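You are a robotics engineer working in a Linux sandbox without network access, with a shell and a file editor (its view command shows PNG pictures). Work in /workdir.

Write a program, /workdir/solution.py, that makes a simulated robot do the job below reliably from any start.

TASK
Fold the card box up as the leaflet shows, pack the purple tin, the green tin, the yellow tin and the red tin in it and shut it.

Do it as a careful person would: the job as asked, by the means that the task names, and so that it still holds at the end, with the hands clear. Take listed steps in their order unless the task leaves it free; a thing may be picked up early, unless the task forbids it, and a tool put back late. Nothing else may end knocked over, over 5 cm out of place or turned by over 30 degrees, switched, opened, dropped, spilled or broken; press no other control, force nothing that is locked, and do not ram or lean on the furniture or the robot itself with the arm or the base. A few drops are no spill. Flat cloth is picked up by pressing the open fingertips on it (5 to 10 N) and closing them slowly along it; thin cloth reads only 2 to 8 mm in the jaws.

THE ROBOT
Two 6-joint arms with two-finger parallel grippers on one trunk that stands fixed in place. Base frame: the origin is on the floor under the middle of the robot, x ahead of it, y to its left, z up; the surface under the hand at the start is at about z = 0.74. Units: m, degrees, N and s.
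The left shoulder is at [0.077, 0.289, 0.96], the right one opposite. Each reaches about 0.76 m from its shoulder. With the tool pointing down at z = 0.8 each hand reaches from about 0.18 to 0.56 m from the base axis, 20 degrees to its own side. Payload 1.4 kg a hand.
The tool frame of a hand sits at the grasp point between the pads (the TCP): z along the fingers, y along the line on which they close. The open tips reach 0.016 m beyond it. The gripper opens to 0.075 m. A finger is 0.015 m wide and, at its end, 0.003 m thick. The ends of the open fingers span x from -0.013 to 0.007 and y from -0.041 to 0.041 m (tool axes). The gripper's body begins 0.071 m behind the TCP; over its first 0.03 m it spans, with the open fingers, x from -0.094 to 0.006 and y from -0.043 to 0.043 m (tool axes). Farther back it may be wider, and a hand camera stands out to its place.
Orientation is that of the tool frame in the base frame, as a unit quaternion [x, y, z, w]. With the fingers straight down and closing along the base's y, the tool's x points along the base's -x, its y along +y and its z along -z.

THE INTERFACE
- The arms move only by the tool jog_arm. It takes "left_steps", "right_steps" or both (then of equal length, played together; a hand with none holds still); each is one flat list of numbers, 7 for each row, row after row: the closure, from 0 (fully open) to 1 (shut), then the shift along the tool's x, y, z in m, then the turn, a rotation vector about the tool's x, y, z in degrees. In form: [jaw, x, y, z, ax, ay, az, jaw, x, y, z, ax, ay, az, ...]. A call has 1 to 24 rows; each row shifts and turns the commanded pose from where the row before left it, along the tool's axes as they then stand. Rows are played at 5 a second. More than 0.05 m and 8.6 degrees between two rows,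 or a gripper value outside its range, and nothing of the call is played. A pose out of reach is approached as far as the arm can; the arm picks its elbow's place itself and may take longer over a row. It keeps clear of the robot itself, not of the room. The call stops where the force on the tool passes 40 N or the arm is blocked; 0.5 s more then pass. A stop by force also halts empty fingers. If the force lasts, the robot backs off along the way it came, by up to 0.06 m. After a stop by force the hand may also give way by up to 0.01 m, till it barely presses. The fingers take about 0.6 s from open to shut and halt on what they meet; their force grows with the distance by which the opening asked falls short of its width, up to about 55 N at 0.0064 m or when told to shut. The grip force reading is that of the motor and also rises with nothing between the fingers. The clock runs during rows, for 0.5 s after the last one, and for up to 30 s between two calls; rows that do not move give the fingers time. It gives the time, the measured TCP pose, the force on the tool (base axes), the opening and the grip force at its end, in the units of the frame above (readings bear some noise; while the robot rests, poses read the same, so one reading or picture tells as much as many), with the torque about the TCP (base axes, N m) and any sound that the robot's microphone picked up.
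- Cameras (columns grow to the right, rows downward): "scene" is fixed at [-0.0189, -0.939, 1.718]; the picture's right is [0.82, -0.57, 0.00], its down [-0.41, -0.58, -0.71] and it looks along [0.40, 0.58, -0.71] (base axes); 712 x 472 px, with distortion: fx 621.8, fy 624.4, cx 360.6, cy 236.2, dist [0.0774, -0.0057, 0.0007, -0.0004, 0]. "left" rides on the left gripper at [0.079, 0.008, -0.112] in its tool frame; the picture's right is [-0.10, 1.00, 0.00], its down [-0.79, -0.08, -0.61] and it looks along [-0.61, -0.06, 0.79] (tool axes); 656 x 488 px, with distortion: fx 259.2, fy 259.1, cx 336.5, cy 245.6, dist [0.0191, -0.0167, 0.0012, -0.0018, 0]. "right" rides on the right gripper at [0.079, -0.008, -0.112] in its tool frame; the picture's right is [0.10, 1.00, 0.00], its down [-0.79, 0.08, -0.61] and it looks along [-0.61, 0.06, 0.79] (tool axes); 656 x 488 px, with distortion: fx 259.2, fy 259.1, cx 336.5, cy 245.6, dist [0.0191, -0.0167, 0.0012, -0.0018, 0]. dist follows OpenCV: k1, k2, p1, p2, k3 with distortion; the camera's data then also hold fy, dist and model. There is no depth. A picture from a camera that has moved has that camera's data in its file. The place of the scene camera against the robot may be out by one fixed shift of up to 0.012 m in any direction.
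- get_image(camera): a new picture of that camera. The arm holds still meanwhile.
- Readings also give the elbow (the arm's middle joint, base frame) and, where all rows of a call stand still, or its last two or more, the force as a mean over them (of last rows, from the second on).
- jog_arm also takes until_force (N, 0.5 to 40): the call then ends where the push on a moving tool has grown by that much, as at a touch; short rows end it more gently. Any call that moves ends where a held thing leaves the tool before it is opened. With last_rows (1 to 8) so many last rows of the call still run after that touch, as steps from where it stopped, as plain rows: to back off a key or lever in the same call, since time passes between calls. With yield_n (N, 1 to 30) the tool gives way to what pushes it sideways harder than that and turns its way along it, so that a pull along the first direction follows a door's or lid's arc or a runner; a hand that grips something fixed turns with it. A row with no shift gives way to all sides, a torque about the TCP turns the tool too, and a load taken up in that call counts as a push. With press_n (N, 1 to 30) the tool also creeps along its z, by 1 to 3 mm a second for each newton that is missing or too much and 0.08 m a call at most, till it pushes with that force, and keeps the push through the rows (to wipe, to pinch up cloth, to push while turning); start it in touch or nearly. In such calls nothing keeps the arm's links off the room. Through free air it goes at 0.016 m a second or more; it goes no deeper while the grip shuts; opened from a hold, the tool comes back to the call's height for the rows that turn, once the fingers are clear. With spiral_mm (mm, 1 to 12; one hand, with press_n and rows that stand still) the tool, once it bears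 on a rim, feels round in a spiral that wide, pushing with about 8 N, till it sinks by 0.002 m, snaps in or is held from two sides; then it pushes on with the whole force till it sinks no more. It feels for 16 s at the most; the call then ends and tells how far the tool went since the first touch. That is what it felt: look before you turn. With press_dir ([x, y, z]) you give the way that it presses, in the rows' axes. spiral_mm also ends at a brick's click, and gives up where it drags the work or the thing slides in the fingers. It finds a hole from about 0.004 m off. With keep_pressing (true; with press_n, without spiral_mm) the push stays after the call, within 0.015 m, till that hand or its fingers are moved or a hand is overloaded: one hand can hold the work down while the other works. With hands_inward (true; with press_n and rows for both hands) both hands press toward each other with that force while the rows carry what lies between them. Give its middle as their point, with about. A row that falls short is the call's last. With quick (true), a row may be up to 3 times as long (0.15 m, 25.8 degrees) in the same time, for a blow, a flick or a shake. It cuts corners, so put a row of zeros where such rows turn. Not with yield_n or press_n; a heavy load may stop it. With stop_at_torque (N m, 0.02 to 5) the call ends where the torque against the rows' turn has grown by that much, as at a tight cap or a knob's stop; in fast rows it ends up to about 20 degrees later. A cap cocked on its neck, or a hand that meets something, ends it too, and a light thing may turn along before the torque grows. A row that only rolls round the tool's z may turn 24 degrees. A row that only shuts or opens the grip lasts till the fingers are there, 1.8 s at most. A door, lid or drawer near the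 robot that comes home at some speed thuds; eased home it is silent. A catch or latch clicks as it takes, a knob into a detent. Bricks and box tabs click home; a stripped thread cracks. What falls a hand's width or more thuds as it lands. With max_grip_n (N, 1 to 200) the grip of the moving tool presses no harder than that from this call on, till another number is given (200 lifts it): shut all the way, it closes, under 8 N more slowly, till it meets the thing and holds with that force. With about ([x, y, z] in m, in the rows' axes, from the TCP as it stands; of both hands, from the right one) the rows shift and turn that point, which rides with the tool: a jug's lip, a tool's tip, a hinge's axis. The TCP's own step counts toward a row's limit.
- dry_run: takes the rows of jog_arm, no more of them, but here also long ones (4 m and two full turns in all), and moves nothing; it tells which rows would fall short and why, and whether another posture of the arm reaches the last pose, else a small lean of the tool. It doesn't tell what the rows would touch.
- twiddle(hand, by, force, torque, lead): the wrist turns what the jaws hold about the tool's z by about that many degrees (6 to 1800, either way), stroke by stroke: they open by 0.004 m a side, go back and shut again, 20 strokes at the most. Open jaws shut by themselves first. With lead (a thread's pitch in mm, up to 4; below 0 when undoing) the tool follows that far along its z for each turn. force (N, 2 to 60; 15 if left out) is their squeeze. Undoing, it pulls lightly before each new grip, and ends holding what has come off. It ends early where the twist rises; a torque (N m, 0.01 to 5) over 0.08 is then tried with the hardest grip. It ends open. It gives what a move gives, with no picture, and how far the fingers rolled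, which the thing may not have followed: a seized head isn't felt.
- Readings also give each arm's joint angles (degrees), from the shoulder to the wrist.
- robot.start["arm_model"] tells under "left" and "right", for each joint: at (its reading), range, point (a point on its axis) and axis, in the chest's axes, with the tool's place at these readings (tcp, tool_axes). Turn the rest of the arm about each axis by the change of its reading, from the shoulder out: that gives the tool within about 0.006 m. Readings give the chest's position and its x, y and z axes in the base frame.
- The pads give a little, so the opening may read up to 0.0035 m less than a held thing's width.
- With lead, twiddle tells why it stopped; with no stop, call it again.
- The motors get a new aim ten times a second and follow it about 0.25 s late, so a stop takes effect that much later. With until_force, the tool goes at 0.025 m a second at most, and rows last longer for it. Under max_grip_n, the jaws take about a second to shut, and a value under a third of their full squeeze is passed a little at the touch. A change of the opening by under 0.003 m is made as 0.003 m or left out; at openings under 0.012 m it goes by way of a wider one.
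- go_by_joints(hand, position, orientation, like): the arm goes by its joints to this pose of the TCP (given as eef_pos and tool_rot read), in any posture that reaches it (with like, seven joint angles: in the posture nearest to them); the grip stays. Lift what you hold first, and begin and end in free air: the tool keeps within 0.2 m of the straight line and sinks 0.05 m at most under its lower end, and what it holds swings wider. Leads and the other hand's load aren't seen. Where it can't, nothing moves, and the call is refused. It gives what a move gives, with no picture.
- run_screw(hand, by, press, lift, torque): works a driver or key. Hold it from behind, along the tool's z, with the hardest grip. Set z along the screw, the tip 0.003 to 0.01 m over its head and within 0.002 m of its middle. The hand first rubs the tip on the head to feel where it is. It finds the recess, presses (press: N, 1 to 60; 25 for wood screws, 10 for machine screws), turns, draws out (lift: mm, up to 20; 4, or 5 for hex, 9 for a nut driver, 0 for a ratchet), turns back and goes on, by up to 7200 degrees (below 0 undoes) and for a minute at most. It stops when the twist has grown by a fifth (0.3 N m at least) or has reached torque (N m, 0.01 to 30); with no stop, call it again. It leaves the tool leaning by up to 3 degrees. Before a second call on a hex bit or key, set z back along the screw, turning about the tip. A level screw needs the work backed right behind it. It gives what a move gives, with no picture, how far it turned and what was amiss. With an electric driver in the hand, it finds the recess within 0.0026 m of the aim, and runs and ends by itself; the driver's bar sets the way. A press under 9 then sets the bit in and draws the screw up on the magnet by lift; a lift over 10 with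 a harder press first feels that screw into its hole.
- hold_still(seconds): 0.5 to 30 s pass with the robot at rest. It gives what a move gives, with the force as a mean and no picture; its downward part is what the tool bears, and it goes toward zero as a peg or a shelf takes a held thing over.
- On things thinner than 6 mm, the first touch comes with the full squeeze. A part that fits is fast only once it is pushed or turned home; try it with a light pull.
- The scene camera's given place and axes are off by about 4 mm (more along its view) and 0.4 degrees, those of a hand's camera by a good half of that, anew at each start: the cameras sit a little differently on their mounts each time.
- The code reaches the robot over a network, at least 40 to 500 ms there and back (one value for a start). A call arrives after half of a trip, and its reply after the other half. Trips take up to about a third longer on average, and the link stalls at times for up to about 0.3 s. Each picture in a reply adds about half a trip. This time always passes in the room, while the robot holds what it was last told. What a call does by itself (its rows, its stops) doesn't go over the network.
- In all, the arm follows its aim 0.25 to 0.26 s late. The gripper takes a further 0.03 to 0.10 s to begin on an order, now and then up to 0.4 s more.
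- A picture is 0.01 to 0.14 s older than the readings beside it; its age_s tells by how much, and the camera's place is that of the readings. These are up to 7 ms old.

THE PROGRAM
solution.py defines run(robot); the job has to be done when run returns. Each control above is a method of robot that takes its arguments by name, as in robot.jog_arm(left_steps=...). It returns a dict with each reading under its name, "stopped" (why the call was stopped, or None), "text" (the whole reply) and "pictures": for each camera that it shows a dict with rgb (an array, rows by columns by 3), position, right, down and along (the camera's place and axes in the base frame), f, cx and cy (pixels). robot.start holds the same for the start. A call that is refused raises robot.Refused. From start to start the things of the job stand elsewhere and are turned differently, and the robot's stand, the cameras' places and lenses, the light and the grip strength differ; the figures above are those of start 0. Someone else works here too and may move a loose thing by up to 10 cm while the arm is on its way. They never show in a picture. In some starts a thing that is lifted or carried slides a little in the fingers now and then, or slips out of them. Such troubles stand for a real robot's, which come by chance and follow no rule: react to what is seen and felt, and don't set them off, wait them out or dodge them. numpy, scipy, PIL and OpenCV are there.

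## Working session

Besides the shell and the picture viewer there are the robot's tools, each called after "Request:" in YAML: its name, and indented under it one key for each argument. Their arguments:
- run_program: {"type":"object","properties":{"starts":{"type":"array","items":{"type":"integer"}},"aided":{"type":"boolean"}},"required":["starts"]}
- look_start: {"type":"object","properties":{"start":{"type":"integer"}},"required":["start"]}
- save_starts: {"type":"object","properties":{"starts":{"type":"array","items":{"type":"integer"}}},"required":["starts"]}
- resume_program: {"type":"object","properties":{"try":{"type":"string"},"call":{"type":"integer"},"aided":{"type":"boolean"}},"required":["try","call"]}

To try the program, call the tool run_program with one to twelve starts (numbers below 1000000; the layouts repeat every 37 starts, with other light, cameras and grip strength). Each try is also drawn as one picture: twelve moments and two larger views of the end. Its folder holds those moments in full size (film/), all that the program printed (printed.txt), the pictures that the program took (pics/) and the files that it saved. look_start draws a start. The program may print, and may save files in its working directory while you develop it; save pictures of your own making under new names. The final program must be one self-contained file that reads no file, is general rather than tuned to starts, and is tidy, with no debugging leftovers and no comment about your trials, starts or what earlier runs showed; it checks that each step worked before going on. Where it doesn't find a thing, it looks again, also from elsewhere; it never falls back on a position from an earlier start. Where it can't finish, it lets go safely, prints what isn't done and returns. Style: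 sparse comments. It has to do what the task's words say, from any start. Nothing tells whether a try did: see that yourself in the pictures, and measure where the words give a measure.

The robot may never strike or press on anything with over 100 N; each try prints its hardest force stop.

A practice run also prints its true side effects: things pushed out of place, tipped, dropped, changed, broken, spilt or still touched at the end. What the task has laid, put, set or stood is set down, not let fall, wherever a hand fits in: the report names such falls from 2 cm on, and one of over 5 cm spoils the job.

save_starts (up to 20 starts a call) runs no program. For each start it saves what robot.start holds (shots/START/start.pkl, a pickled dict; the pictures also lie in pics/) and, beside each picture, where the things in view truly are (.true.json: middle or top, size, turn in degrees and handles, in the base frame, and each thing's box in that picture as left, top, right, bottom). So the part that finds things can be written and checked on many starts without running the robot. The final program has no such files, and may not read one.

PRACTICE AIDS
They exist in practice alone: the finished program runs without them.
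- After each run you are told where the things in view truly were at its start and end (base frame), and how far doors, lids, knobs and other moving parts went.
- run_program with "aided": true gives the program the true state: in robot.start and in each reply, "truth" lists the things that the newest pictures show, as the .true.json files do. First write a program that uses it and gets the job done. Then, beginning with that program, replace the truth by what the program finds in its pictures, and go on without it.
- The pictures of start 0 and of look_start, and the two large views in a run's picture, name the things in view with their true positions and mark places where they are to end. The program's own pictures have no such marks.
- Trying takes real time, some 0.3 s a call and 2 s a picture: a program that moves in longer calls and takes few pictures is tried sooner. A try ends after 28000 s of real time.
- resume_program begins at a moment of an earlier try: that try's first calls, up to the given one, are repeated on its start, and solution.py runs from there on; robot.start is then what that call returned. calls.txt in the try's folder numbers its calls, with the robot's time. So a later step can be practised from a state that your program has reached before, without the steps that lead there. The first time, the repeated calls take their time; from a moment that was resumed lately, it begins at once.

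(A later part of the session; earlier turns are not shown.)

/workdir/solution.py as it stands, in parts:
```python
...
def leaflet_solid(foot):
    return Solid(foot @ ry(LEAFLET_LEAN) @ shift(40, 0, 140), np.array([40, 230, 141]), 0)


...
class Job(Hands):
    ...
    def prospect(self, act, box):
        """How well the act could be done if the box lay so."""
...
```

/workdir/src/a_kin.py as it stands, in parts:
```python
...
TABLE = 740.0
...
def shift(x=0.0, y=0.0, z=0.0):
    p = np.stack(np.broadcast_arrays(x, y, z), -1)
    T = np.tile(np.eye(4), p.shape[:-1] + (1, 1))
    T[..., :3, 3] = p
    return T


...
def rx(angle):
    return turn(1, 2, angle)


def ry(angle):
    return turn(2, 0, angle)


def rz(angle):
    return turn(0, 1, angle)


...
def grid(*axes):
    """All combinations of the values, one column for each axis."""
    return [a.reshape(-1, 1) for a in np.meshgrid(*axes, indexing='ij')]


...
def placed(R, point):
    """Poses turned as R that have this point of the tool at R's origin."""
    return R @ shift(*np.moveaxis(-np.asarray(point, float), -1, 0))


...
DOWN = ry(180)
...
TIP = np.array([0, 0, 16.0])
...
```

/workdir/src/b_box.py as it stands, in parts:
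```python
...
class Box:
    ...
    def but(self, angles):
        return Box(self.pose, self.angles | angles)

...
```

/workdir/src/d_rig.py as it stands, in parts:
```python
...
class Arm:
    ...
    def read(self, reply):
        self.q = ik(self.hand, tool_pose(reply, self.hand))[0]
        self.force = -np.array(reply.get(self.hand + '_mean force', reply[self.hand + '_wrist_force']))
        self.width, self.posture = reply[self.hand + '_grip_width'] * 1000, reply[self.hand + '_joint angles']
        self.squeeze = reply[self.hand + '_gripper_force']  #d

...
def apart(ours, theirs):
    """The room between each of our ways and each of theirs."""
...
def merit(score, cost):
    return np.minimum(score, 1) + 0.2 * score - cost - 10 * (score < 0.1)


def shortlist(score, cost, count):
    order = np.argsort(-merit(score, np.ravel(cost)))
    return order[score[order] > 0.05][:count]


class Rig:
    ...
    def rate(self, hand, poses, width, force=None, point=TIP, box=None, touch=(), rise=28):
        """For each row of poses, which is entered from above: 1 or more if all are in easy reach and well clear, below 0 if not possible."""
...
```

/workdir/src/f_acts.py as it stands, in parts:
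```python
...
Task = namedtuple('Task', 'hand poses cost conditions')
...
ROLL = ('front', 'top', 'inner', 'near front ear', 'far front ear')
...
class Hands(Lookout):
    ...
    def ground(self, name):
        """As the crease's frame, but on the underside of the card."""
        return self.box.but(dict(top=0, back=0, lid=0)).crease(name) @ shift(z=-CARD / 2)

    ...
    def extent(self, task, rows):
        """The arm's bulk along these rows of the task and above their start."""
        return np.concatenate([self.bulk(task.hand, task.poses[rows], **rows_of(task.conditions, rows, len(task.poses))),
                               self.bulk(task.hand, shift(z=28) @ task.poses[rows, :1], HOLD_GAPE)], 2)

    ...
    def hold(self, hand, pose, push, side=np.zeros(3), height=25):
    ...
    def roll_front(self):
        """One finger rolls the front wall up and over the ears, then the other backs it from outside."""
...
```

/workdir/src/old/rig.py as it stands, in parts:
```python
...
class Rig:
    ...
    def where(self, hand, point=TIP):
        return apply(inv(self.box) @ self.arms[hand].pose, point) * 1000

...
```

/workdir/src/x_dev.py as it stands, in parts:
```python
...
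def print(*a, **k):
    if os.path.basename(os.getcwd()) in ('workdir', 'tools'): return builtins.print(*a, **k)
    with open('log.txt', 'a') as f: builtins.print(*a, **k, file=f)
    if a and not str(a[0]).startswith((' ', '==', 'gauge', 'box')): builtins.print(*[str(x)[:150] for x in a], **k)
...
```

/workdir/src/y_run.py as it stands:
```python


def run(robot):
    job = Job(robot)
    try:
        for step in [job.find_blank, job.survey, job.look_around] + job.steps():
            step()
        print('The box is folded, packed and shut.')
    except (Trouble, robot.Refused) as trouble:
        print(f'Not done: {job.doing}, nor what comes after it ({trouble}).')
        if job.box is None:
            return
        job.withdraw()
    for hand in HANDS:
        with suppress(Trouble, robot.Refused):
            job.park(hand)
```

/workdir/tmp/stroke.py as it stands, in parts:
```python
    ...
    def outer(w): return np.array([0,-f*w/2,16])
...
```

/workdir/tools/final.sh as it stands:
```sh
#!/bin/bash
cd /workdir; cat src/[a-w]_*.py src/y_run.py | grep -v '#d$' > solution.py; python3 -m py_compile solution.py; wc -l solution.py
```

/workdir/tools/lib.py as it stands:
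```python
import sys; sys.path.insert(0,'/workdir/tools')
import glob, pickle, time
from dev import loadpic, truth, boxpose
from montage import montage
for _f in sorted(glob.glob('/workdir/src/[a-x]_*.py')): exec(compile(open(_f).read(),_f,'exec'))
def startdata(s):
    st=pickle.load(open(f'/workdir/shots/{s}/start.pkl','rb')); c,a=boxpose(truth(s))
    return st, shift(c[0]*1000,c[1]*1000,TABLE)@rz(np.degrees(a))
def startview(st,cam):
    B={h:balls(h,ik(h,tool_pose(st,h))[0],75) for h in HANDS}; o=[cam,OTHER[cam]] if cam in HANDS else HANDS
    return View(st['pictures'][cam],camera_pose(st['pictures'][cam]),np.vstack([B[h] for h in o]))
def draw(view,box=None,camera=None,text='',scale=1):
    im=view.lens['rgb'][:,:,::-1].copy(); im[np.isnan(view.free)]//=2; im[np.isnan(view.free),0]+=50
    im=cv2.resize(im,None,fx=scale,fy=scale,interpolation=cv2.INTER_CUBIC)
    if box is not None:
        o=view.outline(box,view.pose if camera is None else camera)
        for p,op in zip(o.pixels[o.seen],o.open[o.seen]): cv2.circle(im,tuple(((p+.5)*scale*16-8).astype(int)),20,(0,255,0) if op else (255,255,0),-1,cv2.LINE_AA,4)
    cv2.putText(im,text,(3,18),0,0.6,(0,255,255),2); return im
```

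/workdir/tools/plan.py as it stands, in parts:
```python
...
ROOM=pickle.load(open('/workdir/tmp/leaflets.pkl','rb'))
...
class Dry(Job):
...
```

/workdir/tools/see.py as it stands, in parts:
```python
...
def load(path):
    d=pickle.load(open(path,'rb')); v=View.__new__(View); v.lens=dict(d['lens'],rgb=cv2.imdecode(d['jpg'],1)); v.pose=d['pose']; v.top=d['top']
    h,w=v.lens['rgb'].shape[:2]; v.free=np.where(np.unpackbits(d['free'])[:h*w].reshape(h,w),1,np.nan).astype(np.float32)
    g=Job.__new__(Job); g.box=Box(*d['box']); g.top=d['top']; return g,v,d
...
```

```bash
cd /workdir; cat > tmp/th.py <<'E'
import sys; sys.argv=['x']
src=open('/workdir/tools/plan.py').read().split("if __name__")[0]; exec(src)
class Stop(Exception): pass
def full(g,work,hold,what,lever=None):
    scores = [g.rate(task.hand, task.poses, **task.conditions) for task in (work, hold)]
    a,b=np.flatnonzero((scores[0]>0.05)&(work.cost[:,0]<3)),np.flatnonzero(scores[1]>0.05)
    v, facing, first, last = grid([-35, -15, 15, 35], [-1, 1], [-25, -12, 0, 12, 25], [-45, -34, -22, 0, 22, 34, 45])
    keys={}
    for i in a[np.argsort(-work.cost[a,0])]: keys[v[i,0],facing[i,0],last[i,0]]=i
    a=np.array(list(keys.values()))
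    gap=apart(g.extent(work,a),g.extent(hold,b)); sc=np.minimum(np.minimum.outer(scores[0][a],scores[1][b]),gap)
    V, F, SW, TI, CA = grid([-55, -40, -25, 25, 40, 55], [-1, 1], [-40, -20, 0, 20, 40], [-25, -12, 0], np.arange(-45, 46, 15))
    print('  options',len(a),len(b),'L last',sorted(set(last[a,0])),'R cant',sorted(set(CA[b,0])))
    for k in np.argsort(-sc.ravel())[:3]:
        i,j=np.unravel_index(k,sc.shape); print('   %.2f'%sc[i,j],'L',v[a[i]],facing[a[i]],last[a[i]],'%.2f c%.2f'%(scores[0][a[i]],work.cost[a[i],0]),'R',V[b[j]],F[b[j]],SW[b[j]],TI[b[j]],CA[b[j]],'%.2f'%scores[1][b[j]],'gap %.2f'%gap[i,j])
    raise Stop
Dry.pair=full
for s in (12,3):
  g=Dry(s); g.talk=True; print(s,g.top[1])
  g.box.angles.update({'near side':85,'far side':85,'near front ear':88,'far front ear':88,'inner':46})
  for x,y,yaw in [(350,-56,-10),(350,-100,0),(350,0,0),(330,-150,10),(300,-100,0),(300,-100,-15),(395,30,-3),(400,-80,0)]:
    if x>g.top[1,0]-120: continue
    g.box=Box(shift(x,y,TABLE)@rz(yaw),g.box.angles); print(x,y,yaw)
    try: next(g.roll_front())
    except Stop: pass
    except Exception as e: print(e)
E
OMP_NUM_THREADS=1 python3 tmp/th.py; grep -n "press the tabs" -A2 runs/*/log.txt | grep -v "^--" | cut -c1-150 | tail -30
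```

```text
12 [477. 267.]
350 -56 -10
  options 11 477 L last [np.int64(-45), np.int64(-34), np.int64(-22), np.int64(0), np.int64(22)] R cant [np.int64(-45), np.int64(-30), np.int64(-15), np.int64(0), np.int64(15), np.int64(30), np.int64(45)]
   -0.77 L [-35] [-1] [0] 0.27 c1.80 R [25] [1] [40] [-25] [-15] 1.43 gap -0.77
   -0.80 L [-35] [-1] [0] 0.27 c1.80 R [40] [1] [40] [-25] [-15] 0.36 gap -0.80
   -0.88 L [-35] [-1] [0] 0.27 c1.80 R [55] [1] [40] [-25] [0] 1.50 gap -0.88
350 -100 0
  options 8 503 L last [np.int64(-34), np.int64(-22), np.int64(0), np.int64(22)] R cant [np.int64(-45), np.int64(-30), np.int64(-15), np.int64(0), np.int64(15), np.int64(30), np.int64(45)]
   -0.39 L [-35] [-1] [0] 0.27 c1.60 R [40] [1] [20] [-25] [-15] 0.30 gap -0.39
   -0.43 L [-35] [-1] [0] 0.27 c1.60 R [55] [1] [20] [-25] [0] 1.50 gap -0.43
   -0.49 L [35] [-1] [22] 0.34 c1.55 R [40] [1] [20] [-25] [-15] 0.30 gap -0.49
350 0 0
  options 3 390 L last [np.int64(0), np.int64(22)] R cant [np.int64(-45), np.int64(-30), np.int64(-15), np.int64(0), np.int64(15), np.int64(30)]
   -1.11 L [35] [-1] [22] 0.34 c2.39 R [55] [1] [40] [-25] [0] 1.50 gap -1.11
   -1.17 L [35] [-1] [22] 0.34 c2.39 R [25] [1] [40] [-25] [-15] 0.72 gap -1.17
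   -1.17 L [35] [-1] [22] 0.34 c2.39 R [-40] [-1] [40] [0] [-45] 0.84 gap -1.17
330 -150 10
  options 9 482 L last [np.int64(-22), np.int64(0), np.int64(22)] R cant [np.int64(-45), np.int64(-30), np.int64(-15), np.int64(0), np.int64(15), np.int64(30), np.int64(45)]
   -0.43 L [-35] [-1] [0] 0.27 c1.60 R [55] [1] [20] [-25] [0] 1.50 gap -0.43
   -0.49 L [-35] [1] [-22] 0.34 c2.88 R [-25] [1] [-20] [-25] [30] 0.13 gap -0.49
   -0.49 L [-35] [1] [-22] 0.34 c2.88 R [-55] [1] [0] [-12] [15] 1.10 gap -0.49
300 -100 0
  options 4 438 L last [np.int64(0), np.int64(22)] R cant [np.int64(-45), np.int64(-30), np.int64(-15), np.int64(0), np.int64(15), np.int64(30), np.int64(45)]
   -1.06 L [-35] [-1] [0] 0.27 c1.60 R [-55] [-1] [20] [0] [-45] 0.21 gap -1.06
   -1.11 L [-35] [-1] [0] 0.27 c1.60 R [-40] [1] [20] [-25] [-15] 0.97 gap -1.11
   -1.11 L [-35] [-1] [0] 0.27 c1.60 R [25] [1] [40] [-25] [0] 0.91 gap -1.11
300 -100 -15
  options 7 481 L last [np.int64(-22), np.int64(0), np.int64(22)] R cant [np.int64(-45), np.int64(-30), np.int64(-15), np.int64(0), np.int64(15), np.int64(30), np.int64(45)]
   -0.93 L [-35] [-1] [-22] 1.50 c0.43 R [-40] [1] [20] [-25] [30] 0.23 gap -0.93
   -0.94 L [-15] [-1] [-22] 0.40 c0.35 R [-25] [1] [20] [-25] [30] 0.11 gap -0.94
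   -0.99 L [-35] [-1] [0] 0.27 c1.80 R [40] [1] [40] [-25] [0] 0.77 gap -0.99
3 [528. 217.]
350 -56 -10
  options 2 500 L last [np.int64(-22), np.int64(0)] R cant [np.int64(-45), np.int64(-30), np.int64(-15), np.int64(0), np.int64(15), np.int64(30), np.int64(45)]
   -0.35 L [15] [-1] [-22] 1.18 c2.64 R [-55] [-1] [-40] [-25] [15] 1.50 gap -0.35
   -0.41 L [15] [-1] [-22] 1.18 c2.64 R [-55] [1] [0] [-25] [30] 0.08 gap -0.41
   -0.68 L [15] [-1] [-22] 1.18 c2.64 R [-40] [1] [20] [-25] [30] 0.32 gap -0.68
350 -100 0
  options 8 526 L last [np.int64(-34), np.int64(-22), np.int64(0), np.int64(22)] R cant [np.int64(-45), np.int64(-30), np.int64(-15), np.int64(0), np.int64(15), np.int64(30), np.int64(45)]
   -0.39 L [-35] [-1] [0] 0.27 c1.60 R [40] [1] [20] [-25] [-15] 0.30 gap -0.39
   -0.43 L [-35] [-1] [0] 0.27 c1.60 R [55] [1] [20] [-25] [0] 1.50 gap -0.43
   -0.49 L [35] [-1] [22] 0.34 c1.58 R [40] [1] [20] [-25] [-15] 0.30 gap -0.49
350 0 0
  options 5 394 L last [np.int64(-34), np.int64(-22), np.int64(0)] R cant [np.int64(-45), np.int64(-30), np.int64(-15), np.int64(0), np.int64(15), np.int64(30)]
   -0.77 L [-35] [-1] [0] 0.27 c1.60 R [25] [1] [40] [-25] [-15] 0.72 gap -0.77
   -0.84 L [-35] [-1] [0] 0.27 c1.60 R [55] [1] [40] [-25] [0] 1.50 gap -0.84
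   -0.93 L [-15] [-1] [0] 0.82 c0.42 R [55] [1] [40] [-25] [0] 1.50 gap -0.93
330 -150 10
  options 9 498 L last [np.int64(-22), np.int64(0), np.int64(22)] R cant [np.int64(-45), np.int64(-30), np.int64(-15), np.int64(0), np.int64(15), np.int64(30), np.int64(45)]
   0.15 L [-35] [1] [-22] 0.34 c2.88 R [-55] [1] [0] [-25] [30] 0.30 gap 0.15
   0.03 L [15] [1] [0] 0.82 c1.81 R [-55] [1] [0] [-25] [30] 0.30 gap 0.03
   -0.07 L [15] [1] [0] 0.82 c1.81 R [-40] [1] [0] [-25] [30] 0.44 gap -0.07
300 -100 0
  options 4 447 L last [np.int64(0), np.int64(22)] R cant [np.int64(-45), np.int64(-30), np.int64(-15), np.int64(0), np.int64(15), np.int64(30), np.int64(45)]
   -1.06 L [-35] [-1] [0] 0.27 c1.60 R [-55] [-1] [20] [0] [-45] 0.21 gap -1.06
   -1.11 L [-35] [-1] [0] 0.27 c1.60 R [-40] [1] [20] [-25] [-15] 0.97 gap -1.11
   -1.11 L [-35] [-1] [0] 0.27 c1.60 R [25] [1] [40] [-25] [0] 0.91 gap -1.11
300 -100 -15
  options 7 499 L last [np.int64(-22), np.int64(0), np.int64(22)] R cant [np.int64(-45), np.int64(-30), np.int64(-15), np.int64(0), np.int64(15), np.int64(30), np.int64(45)]
   -0.70 L [-15] [-1] [-22] 0.40 c0.35 R [-55] [1] [40] [-25] [30] 0.42 gap -0.70
   -0.74 L [-15] [-1] [-22] 0.40 c0.35 R [-55] [1] [0] [-25] [45] 0.13 gap -0.74
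   -0.79 L [-15] [-1] [-22] 0.40 c0.35 R [-55] [-1] [-40] [-12] [30] 0.34 gap -0.79
395 30 -3
  options 3 342 L last [np.int64(-22), np.int64(0), np.int64(22)] R cant [np.int64(-45), np.int64(-30), np.int64(-15), np.int64(0), np.int64(15), np.int64(30)]
   -0.68 L [35] [-1] [22] 0.13 c1.97 R [25] [-1] [40] [0] [-45] 0.69 gap -0.68
   -0.92 L [35] [-1] [22] 0.13 c1.97 R [25] [1] [40] [-25] [-30] 0.84 gap -0.92
   -0.93 L [35] [-1] [22] 0.13 c1.97 R [55] [-1] [40] [-12] [-30] 0.37 gap -0.93
400 -80 0
  options 6 546 L last [np.int64(-45), np.int64(-34), np.int64(-22), np.int64(0)] R cant [np.int64(-45), np.int64(-30), np.int64(-15), np.int64(0), np.int64(15), np.int64(30)]
   -0.34 L [35] [-1] [-22] 1.50 c2.18 R [-55] [1] [0] [-12] [15] 0.16 gap -0.34
   -0.41 L [-35] [-1] [0] 0.27 c2.67 R [25] [1] [20] [-25] [-30] 0.22 gap -0.41
   -0.42 L [35] [-1] [-22] 1.50 c2.18 R [-55] [1] [0] [-25] [15] 0.25 gap -0.42
runs/097_start24/log.txt:142:  plan press the tabs home 1.07 cost 1.11 work 1.12 hold 1.12 gap 1.07
runs/097_start24/log.txt-143-  plan fold the front wall 0.86 cost 0.48 work 0.86 hold 0.90 gap 0.88
runs/097_start24/log.txt-144-  v [35] facing [-1] cant [-12] [-34]
runs/097_start34/log.txt:147:  plan press the tabs home 0.98 cost 0.65 work 0.98 hold 1.26 gap 1.02
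runs/097_start34/log.txt-148-  plan fold the front wall 0.96 cost 0.41 work 0.96 hold 1.50 gap 1.08
runs/097_start34/log.txt-149-  v [15] facing [-1] cant [0] [-45]
runs/097_start9/log.txt:136:  plan press the tabs home 1.03 cost 0.92 work 1.03 hold 1.38 gap 1.13
runs/097_start9/log.txt-137-  plan fold the front wall 0.89 cost 0.41 work 0.89 hold 1.50 gap 1.26
runs/097_start9/log.txt-138-  v [15] facing [-1] cant [0] [-45]
runs/097_start9/log.txt:153:  plan press the tabs home 0.70 cost 1.58 work 0.70 hold 1.35 gap 1.13
runs/097_start9/log.txt-154-  plan fold the front wall 0.67 cost 0.51 work 0.67 hold 1.33 gap 0.68
runs/097_start9/log.txt-155-  v [15] facing [-1] cant [0] [-45]
runs/097_start9/log.txt:181:  plan press the tabs home 0.80 cost 1.70 work 1.03 hold 1.50 gap 0.80
runs/097_start9/log.txt-182-  plan fold the front wall 0.75 cost 0.65 work 0.81 hold 1.04 gap 0.75
runs/097_start9/log.txt-183-  v [35] facing [-1] cant [-12] [-34]
runs/099_start9/log.txt:1:  plan press the tabs home 0.86 cost 0.92 work 0.94 hold 1.38 gap 0.86
runs/099_start9/log.txt-2-  plan fold the front wall 0.89 cost 0.41 work 0.89 hold 1.09 gap 0.99
runs/099_start9/log.txt-3-  v [15] facing [-1] cant [0] [-45]
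runs/100_start12/log.txt:140:  plan press the tabs home 0.33 cost 1.62 work 0.33 hold 0.99 gap 0.58
runs/100_start12/log.txt-141-  plan fold the front wall 0.48 cost 0.32 work 0.48 hold 0.66 gap 0.59
runs/100_start12/log.txt-142-  v [15] facing [-1] cant [0] [-45]
runs/100_start3/log.txt:150:  plan press the tabs home 0.86 cost 0.87 work 1.00 hold 1.03 gap 0.86
runs/100_start3/log.txt-151-  plan fold the front wall 0.92 cost 0.41 work 0.92 hold 1.24 gap 0.96
runs/100_start3/log.txt-152-  v [15] facing [-1] cant [0] [-45]
runs/100_start3/log.txt:179:  plan press the tabs home 0.91 cost 0.90 work 0.91 hold 1.41 gap 0.97
runs/100_start3/log.txt-180-  plan fold the front wall 0.91 cost 0.41 work 0.91 hold 1.24 gap 1.44
runs/100_start3/log.txt-181-  v [15] facing [-1] cant [0] [-45]
runs/100_start34/log.txt:142:  plan press the tabs home 0.53 cost 0.85 work 1.06 hold 0.92 gap 0.53
runs/100_start34/log.txt-143-  plan fold the front wall 0.94 cost 0.41 work 0.94 hold 1.24 gap 1.18
runs/100_start34/log.txt-144-  v [15] facing [-1] cant [0] [-45]
```

```bash
cd /workdir
cat > tmp/map.py <<'E'
import sys; args=sys.argv[1:]; sys.argv=['x']
src=open('/workdir/tools/plan.py').read().split("if __name__")[0]; exec(src)
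g=Dry(12); g.tins={}
g.box.angles.update({'near side':85,'far side':85,'near front ear':88,'far front ear':88,'inner':46})
for x in (300,340,380,420):
  g.fixtures['leaflet']=leaflet_solid(shift(max(477,x+135),-80,TABLE)); g.top[1,0]=max(477,x+135)
  for yaw in (-55,-45,-35,-25,-10):
    print(x,yaw,*['%5.1f'%g.prospect(g.roll_front,Box(shift(x,y,TABLE)@rz(yaw),g.box.angles)) for y in (-200,-150,-100,-50,0,50)],flush=True)
E
(OMP_NUM_THREADS=1 timeout 1500 python3 tmp/map.py > tmp/map.txt 2>&1 &); tools/final.sh; python3 -m pyflakes solution.py 2>&1 | head; grep -n "quiet\|widths\|count" solution.py | head -20
```

```text
1882 solution.py
python3.13: No module named pyflakes
324:            count, out = int(norm(b - a) / 8), (b - a)[::-1] * [1, -1] / norm(b - a)
325:            for point in a + np.outer(np.arange(count) + 0.5, b - a) / max(count, 1):
521:def straight(a, b, outward, count):
522:    return np.linspace(a, b, count), np.tile(outward, (count, 1))
651:    count = 1 + int(max(norm(change[:3]) / pace, norm(change[3:]) / 7))
652:    return [A @ shift(*point) @ twist(change * (i + 1) / count) @ shift(*-point) for i in range(count)]
674:def rows_of(conditions, rows, count):
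675:    return {key: value[rows] if np.ndim(value) > 1 and len(value) == count else value for key, value in conditions.items()}
682:def shortlist(score, cost, count):
684:    return order[score[order] > 0.05][:count]
1458:            if self.heard.count('click') < 2:
1462:            if self.heard.count('click') < 2:
1730:        for count in range(60):
1731:            if len(poses) == 0 or best > 0.5 - 0.6 * unhandy(poses[0]) - 0.01 * count:
```

Request:
run_program:
  starts: [117]

```text
start 117: the program ran to its end; ended at 1550 s after 825 calls; force stops 0; side effects: none; picture: runs/101_start117/film.png
truly, at the start (base frame, m): card box middle [0.404, -0.185, 0.741], turned 161.0 degrees; purple tin middle [0.273, 0.006, 0.75], turned 76.0 degrees; card box inside top [0.403, -0.187, 0.743], turned 161.0 degrees; green tin middle [0.395, 0.06, 0.75], turned -173.0 degrees; yellow tin middle [0.48, 0.027, 0.75], turned -70.0 degrees; red tin middle [0.566, -0.009, 0.75], turned -81.0 degrees; card box right side middle [0.297, -0.149, 0.741], turned to 0.0 degrees (shut 90.0, open 0.0); card box right front ear middle [0.333, -0.043, 0.741], turned to -0.0 degrees (shut 90.0, open 0.0); card box right back ear middle [0.262, -0.255, 0.741], turned to 0.0 degrees (shut 90.0, open 0.0); card box back wall middle [0.368, -0.292, 0.741], turned to -0.0 degrees (shut 90.0, open 0.0); card box front wall middle [0.439, -0.079, 0.741], turned to -0.0 degrees (shut 90.0, open 0.0); card box inner wall middle [0.458, -0.024, 0.741], turned to -0.0 degrees (shut 90.0, open 0.0); card box wall top middle [0.449, -0.051, 0.741], turned to -0.0 degrees (shut 90.0, open 0.0); card box right lid wing middle [0.236, -0.364, 0.741], turned to 0.0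 degrees (shut 90.0, open 0.0); card box left side middle [0.51, -0.221, 0.741], turned to 0.0 degrees (shut 90.0, open 0.0); card box lid middle [0.334, -0.393, 0.741], turned to 0.0 degrees (shut 90.0, open 0.0)
truly, at the end (base frame, m): card box inside top [0.399, -0.037, 0.743], turned 175.0 degrees; card box right back ear middle [0.334, -0.113, 0.767], turned to 89.4 degrees (shut 90.0, open 0.0); card box back wall middle [0.392, -0.123, 0.767], turned to 87.5 degrees (shut 90.0, open 0.0); card box wall top middle [0.407, 0.048, 0.793], turned to 88.8 degrees (shut 90.0, open 0.0); card box lid middle [0.399, -0.043, 0.793], turned to 92.0 degrees (shut 90.0, open 0.0); card box right lid wing middle [0.319, -0.032, 0.773], turned to 95.1 degrees (shut 90.0, open 0.0); card box right side middle [0.313, -0.028, 0.767], turned to 89.6 degrees (shut 90.0, open 0.0); card box front wall middle [0.407, 0.051, 0.767], turned to 89.4 degrees (shut 90.0, open 0.0); card box inner wall middle [0.406, 0.044, 0.768], turned to 90.4 degrees (shut 90.0, open 0.0); card box lid flap middle [0.406, 0.04, 0.773], turned to 87.6 degrees (shut 90.0, open 0.0); card box left lid wing middle [0.479, -0.046, 0.773], turned to 96.2 degrees (shut 90.0, open 0.0); card box left side middle [0.486, -0.043, 0.767], turned to 89.6 degrees (shut 90.0, open 0.0); box leaflet middle [0.68, -0.278, 0.873], turned -89.0 degrees
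truly, parts that move: card box right side turns from 90 (shut) to 0 (open) degrees: 0 at the start, 0 to 147.3 on the way, 89.6 at the end; card box right front ear turns from 90 (shut) to 0 (open) degrees: -0 at the start, -29.3 to 154.5 on the way, 89.6 at the end; card box right back ear turns from 90 (shut) to 0 (open) degrees: 0 at the start, -29.3 to 157.8 on the way, 89.4 at the end; card box back wall turns from 90 (shut) to 0 (open) degrees: -0 at the start, -0.9 to 90.5 on the way, 87.5 at the end; card box front wall turns from 90 (shut) to 0 (open) degrees: -0 at the start, -0.1 to 90.6 on the way, 89.4 at the end; card box inner wall turns from 90 (shut) to 0 (open) degrees: -0 at the start, -0 to 124.2 on the way, 90.4 at the end; card box wall top turns from 90 (shut) to 0 (open) degrees: -0 at the start, -0 to 94.9 on the way, 88.8 at the end; card box right lid wing turns from 90 (shut) to 0 (open) degrees: 0 at the start, 0 to 172 on the way, 95.1 at the end
fold the front wall: the left arm was stopped
The box is folded, packed and shut.
```

View /workdir/runs/101_start117/film.png

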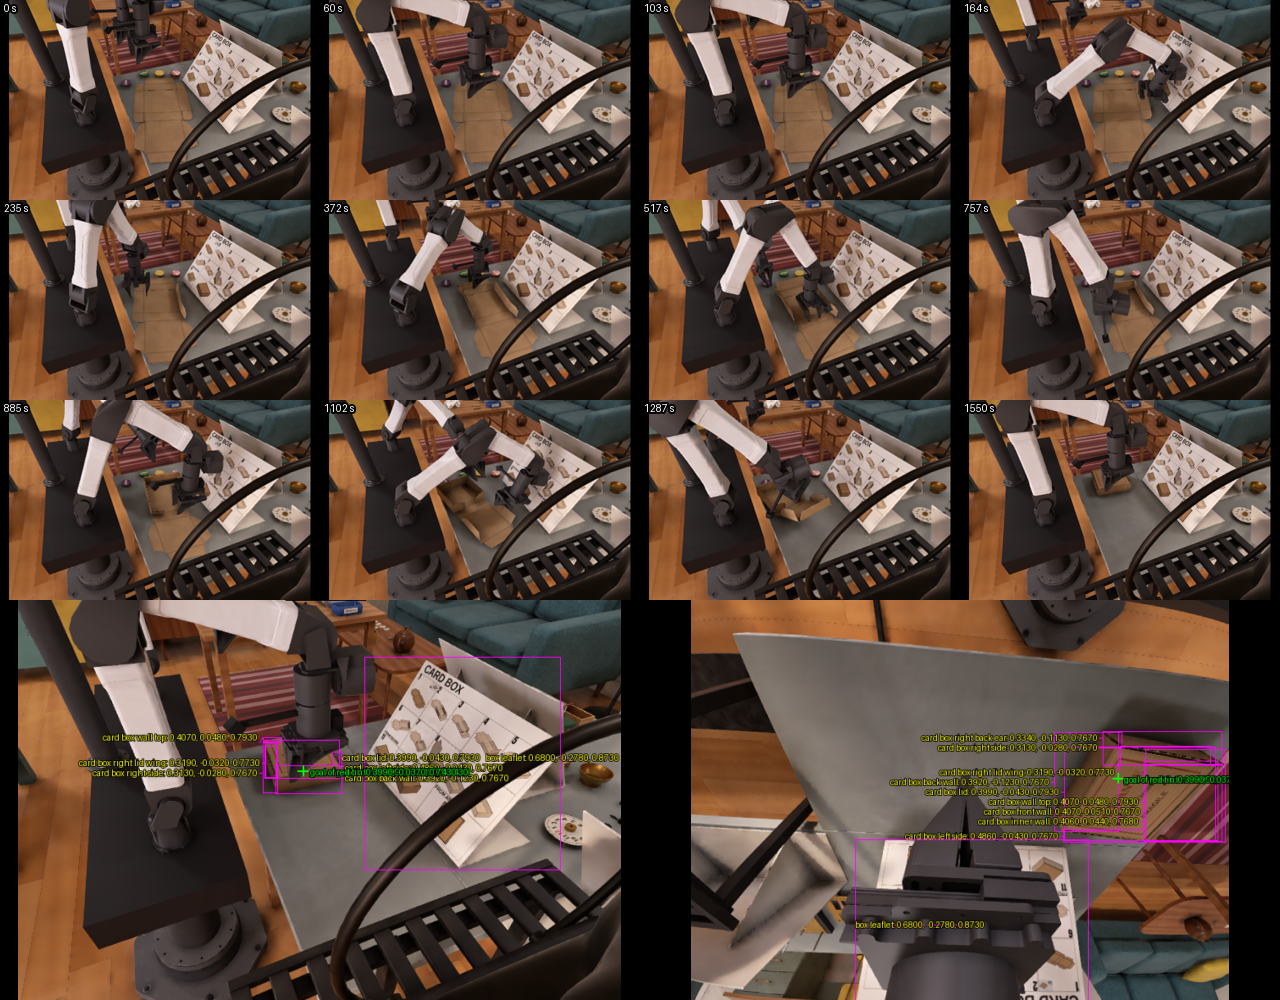

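```bash
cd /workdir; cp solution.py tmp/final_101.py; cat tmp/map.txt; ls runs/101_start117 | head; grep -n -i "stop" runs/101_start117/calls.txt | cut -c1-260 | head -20
```

```text
300 -55  -3.0  -3.0  -3.0  -3.0  -3.0  -0.5
300 -45  -1.6  -2.5  -3.0  -2.1  -0.8  -0.3
300 -35  -1.8  -2.2  -2.4  -2.0  -0.7  -2.5
300 -25  -3.0  -3.0  -3.0  -3.0  -3.0  -3.0
300 -10  -3.0  -3.0  -3.0  -3.0  -3.0  -3.0
340 -55  -3.0  -3.0  -3.0  -3.0  -3.0  -3.0
340 -45  -3.0  -3.0  -3.0  -3.0  -3.0  -0.4
340 -35  -3.0  -3.0  -3.0  -2.1  -0.4  -0.2
340 -25  -3.0  -3.0  -3.0  -3.0  -2.5  -3.0
340 -10  -3.0  -3.0  -3.0  -3.0  -3.0  -3.0
380 -55  -3.0  -3.0  -3.0  -3.0  -3.0  -3.0
380 -45  -3.0  -3.0  -3.0  -3.0  -3.0  -0.5
380 -35  -3.0  -3.0  -3.0  -2.5  -0.4  -0.6
380 -25  -1.5  -1.5  -1.9  -0.4  -0.2  -0.4
380 -10  -3.0  -3.0  -3.0  -3.0  -3.0  -3.0
420 -55  -3.0  -3.0  -3.0  -3.0  -3.0  -3.0
420 -45  -3.0  -3.0  -3.0  -3.0  -3.0  -1.1
420 -35  -3.0  -3.0  -3.0  -2.5  -0.8  -0.9
420 -25  -1.8  -1.8  -1.9  -0.9  -0.7  -2.0
420 -10  -1.9  -1.7  -1.5  -0.5  -0.4  -3.0
calls.txt
film
film.png
pics
printed.txt
solution.py
```

```bash
cd /workdir; tail -8 runs/101_start117/calls.txt | cut -c1-250; ls runs/101_start117/pics | tail -4; ls runs/101_start117/film; grep -c . runs/101_start117/calls.txt; awk '{print $NF}' runs/101_start117/calls.txt | sort | uniq -c | sort -rn | head -5; sed -n 1,3p runs/101_start117/calls.txt | cut -c1-250
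```

```text
818 1533.8 s jog_arm
819 1535.0 s jog_arm
820 1536.3 s jog_arm
821 1538.0 s jog_arm
822 1542.1 s jog_arm
823 1545.0 s jog_arm
824 1545.1 s get_image
825 1550.3 s jog_arm
841_left.json
841_left.png
885_left.json
885_left.png
00_0s.png
01_60s.png
02_103s.png
03_164s.png
04_235s.png
05_372s.png
06_517s.png
07_757s.png
08_885s.png
09_1102s.png
10_1287s.png
11_1550s.png
825
    735 jog_arm
     87 get_image
      3 go_by_joints
1 0.1 s get_image
2 0.3 s get_image
3 6.2 s jog_arm
```

```bash
cd /workdir; python3 - <<'E'
import json
d=json.load(open('runs/101_start117/pics/885_left.json')); print({k:v for k,v in d.items() if k in('position','along')})
E
```

```text
{'position': [0.3617, 0.0338, 0.9569], 'along': [0.2984, -0.7261, -0.6195]}
```

View /workdir/runs/101_start117/film/11_1550s.png

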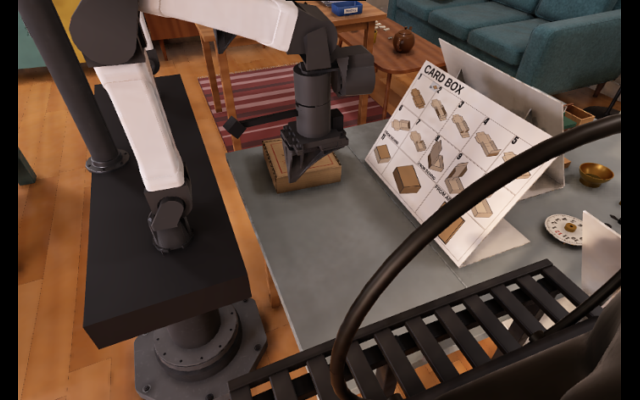

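```bash
cd /workdir; for r in runs/097_start24 runs/097_start34 runs/097_start9 runs/099_start9 runs/100_start34 runs/100_start3 runs/100_start12 runs/093_start23; do echo $r; grep -E "^  (rolled|pressed|down [0-9]|light|clicked|both)" $r/log.txt | sed 's/heard: *//g; s/  */ /g' | cut -c1-200; done
```

```text
runs/097_start24
 rolled w 9.0 d(1 -0 0.2) ns=88 front=90 nfe=90 fs=88 top=58 inner=121 ffe=90
 pressed [ -7.7 -47.7 54.8] [ 0. 1. -33.] d(0 -1 0.0) top=76 inner=105
 down 3 w 9.3 [ 1. -0. -15.] [ 1. 1. -31.] click, click
 clicked d(0 -1 0.0) top=94 inner=87
 both [-7.8 30.4 58. ] [ 1. 1. -22.] [ 2. 0. -34.] d(0 -1 0.1) top=95 inner=86
runs/097_start34
 rolled w 9.9 d(0 1 0.8) ns=88 front=90 nfe=90 top=56 inner=122 fs=88 ffe=90
 pressed [ -2.5 -49.1 55.3] [ -4. -1. -34.] d(-1 1 0.6) 
 down 3 w 8.6 [ 2. -1. -17.] [ -4. -1. -33.] 
 down 6 w 8.8 [ 5. -4. -26.] [ -3. -1. -31.] click, click
 clicked d(-1 1 0.6) top=87 inner=94
 both [-14.5 6.2 41.2] [ 0. 1. -3.] [ -2. -1. -34.] d(-1 1 0.6) top=94 inner=87
runs/097_start9
 rolled w 10.2 d(1 2 0.1) nfe=90 front=90 top=54 inner=122 fs=88
 pressed [ -2.1 -53.8 57.6] [ 1. 1. -34.] d(-4 -1 -1.0) t1 
 down 3 w 9.0 [ 0. -0. -17.] [ -1. 0. -33.] click, click
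 clicked d(-4 -1 -1.0) top=81 inner=100
 both [-9.9 29.2 56.3] [ -0. 2. -22.] [ -1. -0. -32.] d(-4 -1 -0.9) top=94 inner=86
runs/099_start9
 rolled w 9.0 d(-1 3 -0.3) ns=88 nfe=90 front=91 top=57 inner=122 fs=88 ffe=90
 pressed [ -0.1 -50.2 57.7] [ -1. -1. -34.] d(-1 0 0.1) top=80 inner=100
 down 3 w 9.1 [ 3. -1. -14.] [ -0. -1. -32.] 
 down 6 w 9.3 [ 3. 0. -21.] [ 0. -1. -35.] 
 down 9 w 9.3 [ 2. 0. -21.] [ -0. -1. -36.] 
 light 4 w 9.4 [ -0. -1. -33.] d(-1 0 0.1) top=94 inner=86
 light 7 w 9.4 [ -1. -1. -34.] d(-1 0 0.1) top=94 inner=86
 light 10 w 9.4 [ -1. -1. -34.] d(-1 0 0.1) top=94 inner=86
runs/100_start34
 rolled w 9.6 d(3 4 -2.4) ns=88 front=90 nfe=90 top=57 inner=121 fs=88 ffe=90
 pressed [ 1.2 -52.4 56.9] [ -1. -0. -34.] d(1 2 0.9) 
 down 3 w 8.6 [ 1. -1. -15.] [ -1. -0. -33.] 
 down 6 w 8.8 [ 6. -3. -25.] [ -2. -1. -32.] 
 down 9 w 8.8 [ 7. -3. -27.] [ -4. -1. -33.] click, click
 clicked d(1 2 0.9) top=82 inner=98
 both [-14.5 34.4 25.8] [-4. 6. -6.] [ -2. -2. -32.] click, click d(1 2 0.9) top=95 inner=86
runs/100_start3
 rolled w 9.0 d(-2 2 0.1) ns=88 front=91 nfe=90 top=58 inner=121 fs=88 ffe=90
 pressed [ -1. -49.4 53.5] [ -1. -0. -33.] click, click d(-2 1 0.3) top=80 inner=100
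 clicked d(-2 1 0.3) top=81 inner=100
 both [-2. 20.2 50.8] [ 1. 0. -20.] [ -1. -1. -34.] click, click d(-2 1 0.3) top=94 inner=86
runs/100_start12
 rolled w 9.2 d(2 -2 0.6) front=90 top=57 fs=88 inner=121
runs/093_start23
 rolled w 8.7 d(2 0 0.9) ns=88 nfe=90 front=90 top=58 inner=121 fs=88 ffe=90
 pressed [ -1.1 -52.1 56.8] [ -3. -1. -33.] d(-2 2 0.4) 
 down 3 w 8.9 [ 1. -0. -9.] [ -2. -1. -31.] click, click
 clicked d(-2 2 0.5) top=82 inner=99
 both [-6.4 19.2 58.9] [ -1. 2. -21.] [ -2. -1. -33.] d(-2 2 0.5) top=92 inner=89
```

```bash
cd /workdir; cat > tmp/th.py <<'E'
import sys; sys.argv=['x']
src=open('/workdir/tools/plan.py').read().split("if __name__")[0]; exec(src)
print({s:int(ROOM[s][0][0,3]) for s in sorted(ROOM)})
g=Dry(12); g.tins={}
g.box.angles.update({'near side':85,'far side':85,'near front ear':88,'far front ear':88,'inner':46})
rng=np.random.default_rng(0)
def search(x,y,yaw,lf):
    g.fixtures['leaflet']=leaflet_solid(shift(lf,-80,TABLE)); g.box=Box(shift(x,y,TABLE)@rz(yaw),g.box.angles); G=g.ground('front')
    box=g.box.but(dict(front=90,top=60,inner=120))
    v,facing,last,tl=grid([-55,-35,-15,15,35,55],[-1,1],[-45,-34,-22,-11,0,11,22,34,45],[0])
    R=G@shift(-14,v,np.array([25,67,83]))@ry(tl)@rx(last)@rz(90*facing)@DOWN; point=(facing*7.5)[...,None]*[0,1,0]+TIP
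    L=Task('left',placed(R,point),0*v,dict(width=15,force=-np.array([(0,0,12),(0,0,22),(0,0,0)]),touch=ROLL+('base',),box=box))
    n=6000; V=rng.uniform(-68,68,(n,1)); F=rng.choice([-1,1],(n,1)); SW=rng.uniform(-50,50,(n,1)); TI=rng.uniform(-32,20,(n,1)); CA=rng.uniform(-45,45,(n,1))
    R=G@shift(-5,V,np.array([58,85]))@ry(TI)@rx(CA)@rz(90+90*F+SW)@DOWN
    H=Task('right',placed(R,TIP),0*V,dict(width=0,force=np.array([(0,0,-34),(0,0,0)]),touch=ROLL,box=box))
    s=[g.rate(t.hand,t.poses,**t.conditions) for t in (L,H)]; a=np.flatnonzero(s[0]>0.1); b=np.flatnonzero(s[1]>0.2)[:500]
    gap=apart(g.extent(L,a),g.extent(H,b)); sc=np.minimum(np.minimum.outer(s[0][a],s[1][b]),gap)
    print(x,y,yaw,lf,len(a),len(b))
    for i in np.argsort(-sc.max(1))[:4]:
        j=sc[i].argmax(); print('   %.2f'%sc[i,j],'L',v[a[i],0],facing[a[i],0],last[a[i],0],'%.2f'%s[0][a[i]],'| R v%.0f f%.0f sw%.0f ti%.0f ca%.0f'%tuple(k[b[j],0] for k in (V,F,SW,TI,CA)),'%.2f'%s[1][b[j]],'gap %.2f'%gap[i,j],flush=True)
for p in [(350,-56,-10,477),(350,-130,0,477),(350,-20,0,477),(330,-100,15,477),(400,-60,-5,560),(420,-50,-10,600)]: search(*p)
E
OMP_NUM_THREADS=1 python3 tmp/th.py
```

```text
{0: 689, 1: 532, 2: 541, 3: 539, 4: 583, 5: 531, 6: 585, 7: 630, 8: 529, 9: 579, 10: 698, 11: 573, 12: 488, 13: 594, 14: 643, 15: 640, 16: 583, 17: 585, 18: 539, 19: 628, 20: 533, 21: 575, 22: 627, 23: 642, 24: 639, 25: 580, 26: 647, 27: 587, 28: 573, 29: 586, 30: 582, 31: 594, 32: 579, 33: 692, 34: 539, 35: 642, 36: 528}
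350 -56 -10 477 23 500
   -0.03 L 55 -1 -11 0.78 | R v-65 f-1 sw-23 ti-27 ca10 0.30 gap -0.03
   -0.33 L -35 -1 0 0.70 | R v32 f1 sw36 ti-29 ca-17 0.46 gap -0.33
   -0.44 L -15 -1 0 1.18 | R v38 f-1 sw36 ti11 ca-37 0.53 gap -0.44
   -0.50 L -55 -1 -11 0.69 | R v34 f-1 sw34 ti16 ca-39 0.72 gap -0.50
350 -130 0 477 20 500
   -0.55 L -55 -1 -11 0.69 | R v-2 f1 sw30 ti-29 ca-24 1.50 gap -0.55
   -0.66 L -35 -1 0 0.74 | R v-2 f1 sw30 ti-29 ca-24 1.50 gap -0.66
   -0.75 L -15 -1 0 1.18 | R v14 f-1 sw11 ti12 ca-38 0.77 gap -0.75
   -0.76 L 15 -1 11 0.80 | R v14 f-1 sw11 ti12 ca-38 0.77 gap -0.76
350 -20 0 477 22 500
   -0.30 L -35 -1 0 0.74 | R v40 f1 sw32 ti-31 ca-9 1.33 gap -0.30
   -0.43 L -55 -1 0 0.17 | R v18 f1 sw35 ti-29 ca-14 1.50 gap -0.43
   -0.53 L -15 -1 11 0.49 | R v1 f-1 sw35 ti4 ca-39 0.44 gap -0.53
   -0.60 L -55 -1 -11 0.69 | R v40 f1 sw32 ti-31 ca-9 1.33 gap -0.60
330 -100 15 477 33 500
   -0.20 L -35 -1 11 0.15 | R v5 f1 sw20 ti-28 ca-19 0.50 gap -0.20
   -0.37 L -55 -1 0 0.17 | R v35 f1 sw27 ti-29 ca-1 1.50 gap -0.37
   -0.39 L -15 -1 11 0.61 | R v33 f1 sw23 ti-27 ca-8 1.25 gap -0.39
   -0.41 L -35 1 -22 0.61 | R v-57 f1 sw15 ti-15 ca18 0.26 gap -0.41
400 -60 -5 560 28 500
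   0.28 L 55 -1 -22 1.22 | R v-60 f1 sw6 ti-14 ca13 0.28 gap 0.74
   0.28 L 35 -1 -34 0.40 | R v-60 f1 sw6 ti-14 ca13 0.28 gap 0.80
   0.22 L 15 -1 -45 0.22 | R v-51 f1 sw20 ti-10 ca9 1.50 gap 0.24
   -0.13 L -55 -1 -11 0.69 | R v59 f-1 sw37 ti10 ca-33 1.40 gap -0.13
420 -50 -10 600 27 500
   0.75 L 35 -1 -45 0.75 | R v-49 f1 sw35 ti-20 ca8 1.24 gap 1.01
   0.55 L 55 -1 -34 0.55 | R v-49 f1 sw35 ti-20 ca8 1.24 gap 1.17
   0.40 L 35 -1 -34 1.45 | R v-49 f1 sw35 ti-20 ca8 1.24 gap 0.40
   0.32 L 15 -1 -45 1.34 | R v-50 f1 sw12 ti-30 ca20 0.32 gap 1.14
```

```bash
cd /workdir; tools/e <<'E'
sub('d_rig',"""    order = np.argsort(-merit(score, np.ravel(cost)))
    return order[score[order] > 0.05][:count]""","""    order = np.argsort(-merit(score, np.ravel(cost)))
    return order[(score > 0.05)[order] & (np.ravel(cost) < 50)[order]][:count]""")
sub('f_acts',"grid([-35, -15, 15, 35], [-1, 1], [-25, -12, 0, 12, 25], [-45, -34, -22, 0, 22, 34, 45])","grid([-35, -15, 15, 35, 52], [-1, 1], [-45, -34, -22, -11, 0, 11, 22, 34], [-25, -12, 0, 12, 25])")
sub('f_acts',"v, facing, first, last = grid","v, facing, last, first = grid")
sub('f_acts',"""        cost = roll.cost + np.clip(1 - self.rate(hand, roll.poses, **roll.conditions), 0, None)[:, None] * 2
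""","""        # Of the ways that end alike, only the best is tried with the other hand.
        score = self.rate(hand, roll.poses, **roll.conditions)[:, None]
        cost = (roll.cost + 2 * np.clip(1 - score, 0, None) + 99 * (score < 0.05)).reshape(-1, len(set(first.flat)))
        cost = np.where(cost > cost.min(1, keepdims=True), 99, cost).reshape(-1, 1)
""")
sub('f_acts',"grid([-55, -40, -25, 25, 40, 55], [-1, 1], [-40, -20, 0, 20, 40], [-25, -12, 0], np.arange(-45, 46, 15))","grid([-66, -53, -40, 25, 40, 55], [-1, 1], [-40, -20, 0, 20, 40], [-29, -20, -10, 0], [-45, -30, -15, 0, 8, 16, 28])")
sub('f_acts',"shortlist(scores[1], hold.cost, 400)","shortlist(scores[1], hold.cost, 600)")
E
cat > tmp/map.py <<'E'
import sys; args=sys.argv[1:]; sys.argv=['x']
src=open('/workdir/tools/plan.py').read().split("if __name__")[0]; exec(src)
g=Dry(12); g.tins={}
g.box.angles.update({'near side':85,'far side':85,'near front ear':88,'far front ear':88,'inner':46})
for x,lf,yaws in ((350,477,(-15,-10,-5,0,5)),(330,477,(-20,-10)),(390,520,(-15,-5,5))):
  g.fixtures['leaflet']=leaflet_solid(shift(lf,-80,TABLE)); g.top[1,0]=lf
  for yaw in yaws:
    t=time.process_time()
    print(x,yaw,*['%5.1f'%g.prospect(g.roll_front,Box(shift(x,y,TABLE)@rz(yaw),g.box.angles)) for y in (-130,-100,-70,-40,-10,20)],'%.1fs'%((time.process_time()-t)/6),flush=True)
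E
OMP_NUM_THREADS=1 python3 tmp/map.py
```

```text
350 -15  -3.0  -3.0  -3.0  -3.0  -3.0  -3.0 3.5s
350 -10  -3.0  -3.0  -3.0  -3.0  -3.0  -3.0 3.2s
350 -5  -3.0  -3.0  -3.0  -3.0  -3.0  -3.0 3.3s
350 0  -3.0  -3.0  -3.0  -3.0  -3.0  -3.0 3.0s
350 5  -3.0  -3.0  -3.0  -3.0  -3.0  -3.0 3.1s
330 -20  -3.0  -3.0  -3.0  -3.0  -3.0  -3.0 3.3s
330 -10  -3.0  -3.0  -3.0  -3.0  -3.0  -3.0 2.5s
390 -15  -3.0  -3.0  -3.0  -3.0  -0.4  -0.4 2.9s
390 -5  -3.0  -3.0  -3.0  -3.0  -3.0  -3.0 3.7s
390 5  -3.0  -3.0  -3.0  -3.0  -3.0  -3.0 3.9sTraceback (most recent call last):
  File "<string>", line 2, in <module>
    import sys; exec(sys.stdin.read())
                ~~~~^^^^^^^^^^^^^^^^^^
  File "<string>", line 1, in <module>
    from ed import *
    import sys; exec(sys.stdin.read())
    
  File "/workdir/tools/ed.py", line 5, in sub
    s=open(path(k)).read(); assert s.count(a)==n or (n==0 and a in s),(k,s.count(a),a[:70]); open(path(k),'w').write(s.replace(a,b))
           ~~~~^^^
  File "/workdir/tools/ed.py", line 3, in path
    def path(k): return glob.glob('/workdir/src/%s_*.py'%k)[0]
                        ~~~~~~~~~~~~~~~~~~~~~~~~~~~~~~~~~~~^^^
IndexError: list index out of range
```

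```bash
cd /workdir; tools/e <<'E'
sub('d',"""    order = np.argsort(-merit(score, np.ravel(cost)))
    return order[score[order] > 0.05][:count]""","""    order = np.argsort(-merit(score, np.ravel(cost)))
    return order[(score > 0.05)[order] & (np.ravel(cost) < 50)[order]][:count]""")
sub('f',"v, facing, first, last = grid([-35, -15, 15, 35], [-1, 1], [-25, -12, 0, 12, 25], [-45, -34, -22, 0, 22, 34, 45])","v, facing, last, first = grid([-35, -15, 15, 35, 52], [-1, 1], [-45, -34, -22, -11, 0, 11, 22, 34], [-25, -12, 0, 12, 25])")
sub('f',"""        cost = roll.cost + np.clip(1 - self.rate(hand, roll.poses, **roll.conditions), 0, None)[:, None] * 2
""","""        # Of the ways that end alike, only the best is tried with the other hand.
        score = self.rate(hand, roll.poses, **roll.conditions)[:, None]
        cost = (roll.cost + 2 * np.clip(1 - score, 0, None) + 99 * (score < 0.05)).reshape(-1, len(set(first.flat)))
        cost = np.where(cost > cost.min(1, keepdims=True), 99, cost).reshape(-1, 1)
""")
sub('f',"grid([-55, -40, -25, 25, 40, 55], [-1, 1], [-40, -20, 0, 20, 40], [-25, -12, 0], np.arange(-45, 46, 15))","grid([-66, -53, -40, 25, 40, 55], [-1, 1], [-40, -20, 0, 20, 40], [-29, -20, -10, 0], [-45, -30, -15, 0, 8, 16, 28])")
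sub('f',"shortlist(scores[1], hold.cost, 400)","shortlist(scores[1], hold.cost, 600)")
E
OMP_NUM_THREADS=1 python3 tmp/map.py
```

```text
350 -15  -3.0  -3.0  -3.0  -3.0  -3.0  -0.6 2.2s
350 -10  -3.0  -3.0  -3.0  -3.0  -3.0  -3.0 2.1s
350 -5  -3.0  -3.0  -3.0  -3.0  -3.0  -3.0 2.2s
350 0  -3.0  -3.0  -3.0  -3.0  -3.0  -3.0 1.9s
350 5  -3.0  -3.0  -3.0  -3.0  -3.0  -3.0 2.1s
330 -20  -3.0  -3.0  -3.0  -3.0  -3.0  -3.0 2.2s
330 -10  -3.0  -3.0  -3.0  -3.0  -3.0  -3.0 1.9s
390 -15  -0.2  -0.2  -0.1  -0.0  -0.0  -0.5 1.9s
390 -5  -0.3  -0.3  -0.3  -0.3  -0.3  -0.4 2.1s
390 5  -3.0  -3.0  -3.0  -3.0  -3.0  -3.0 2.7s
```

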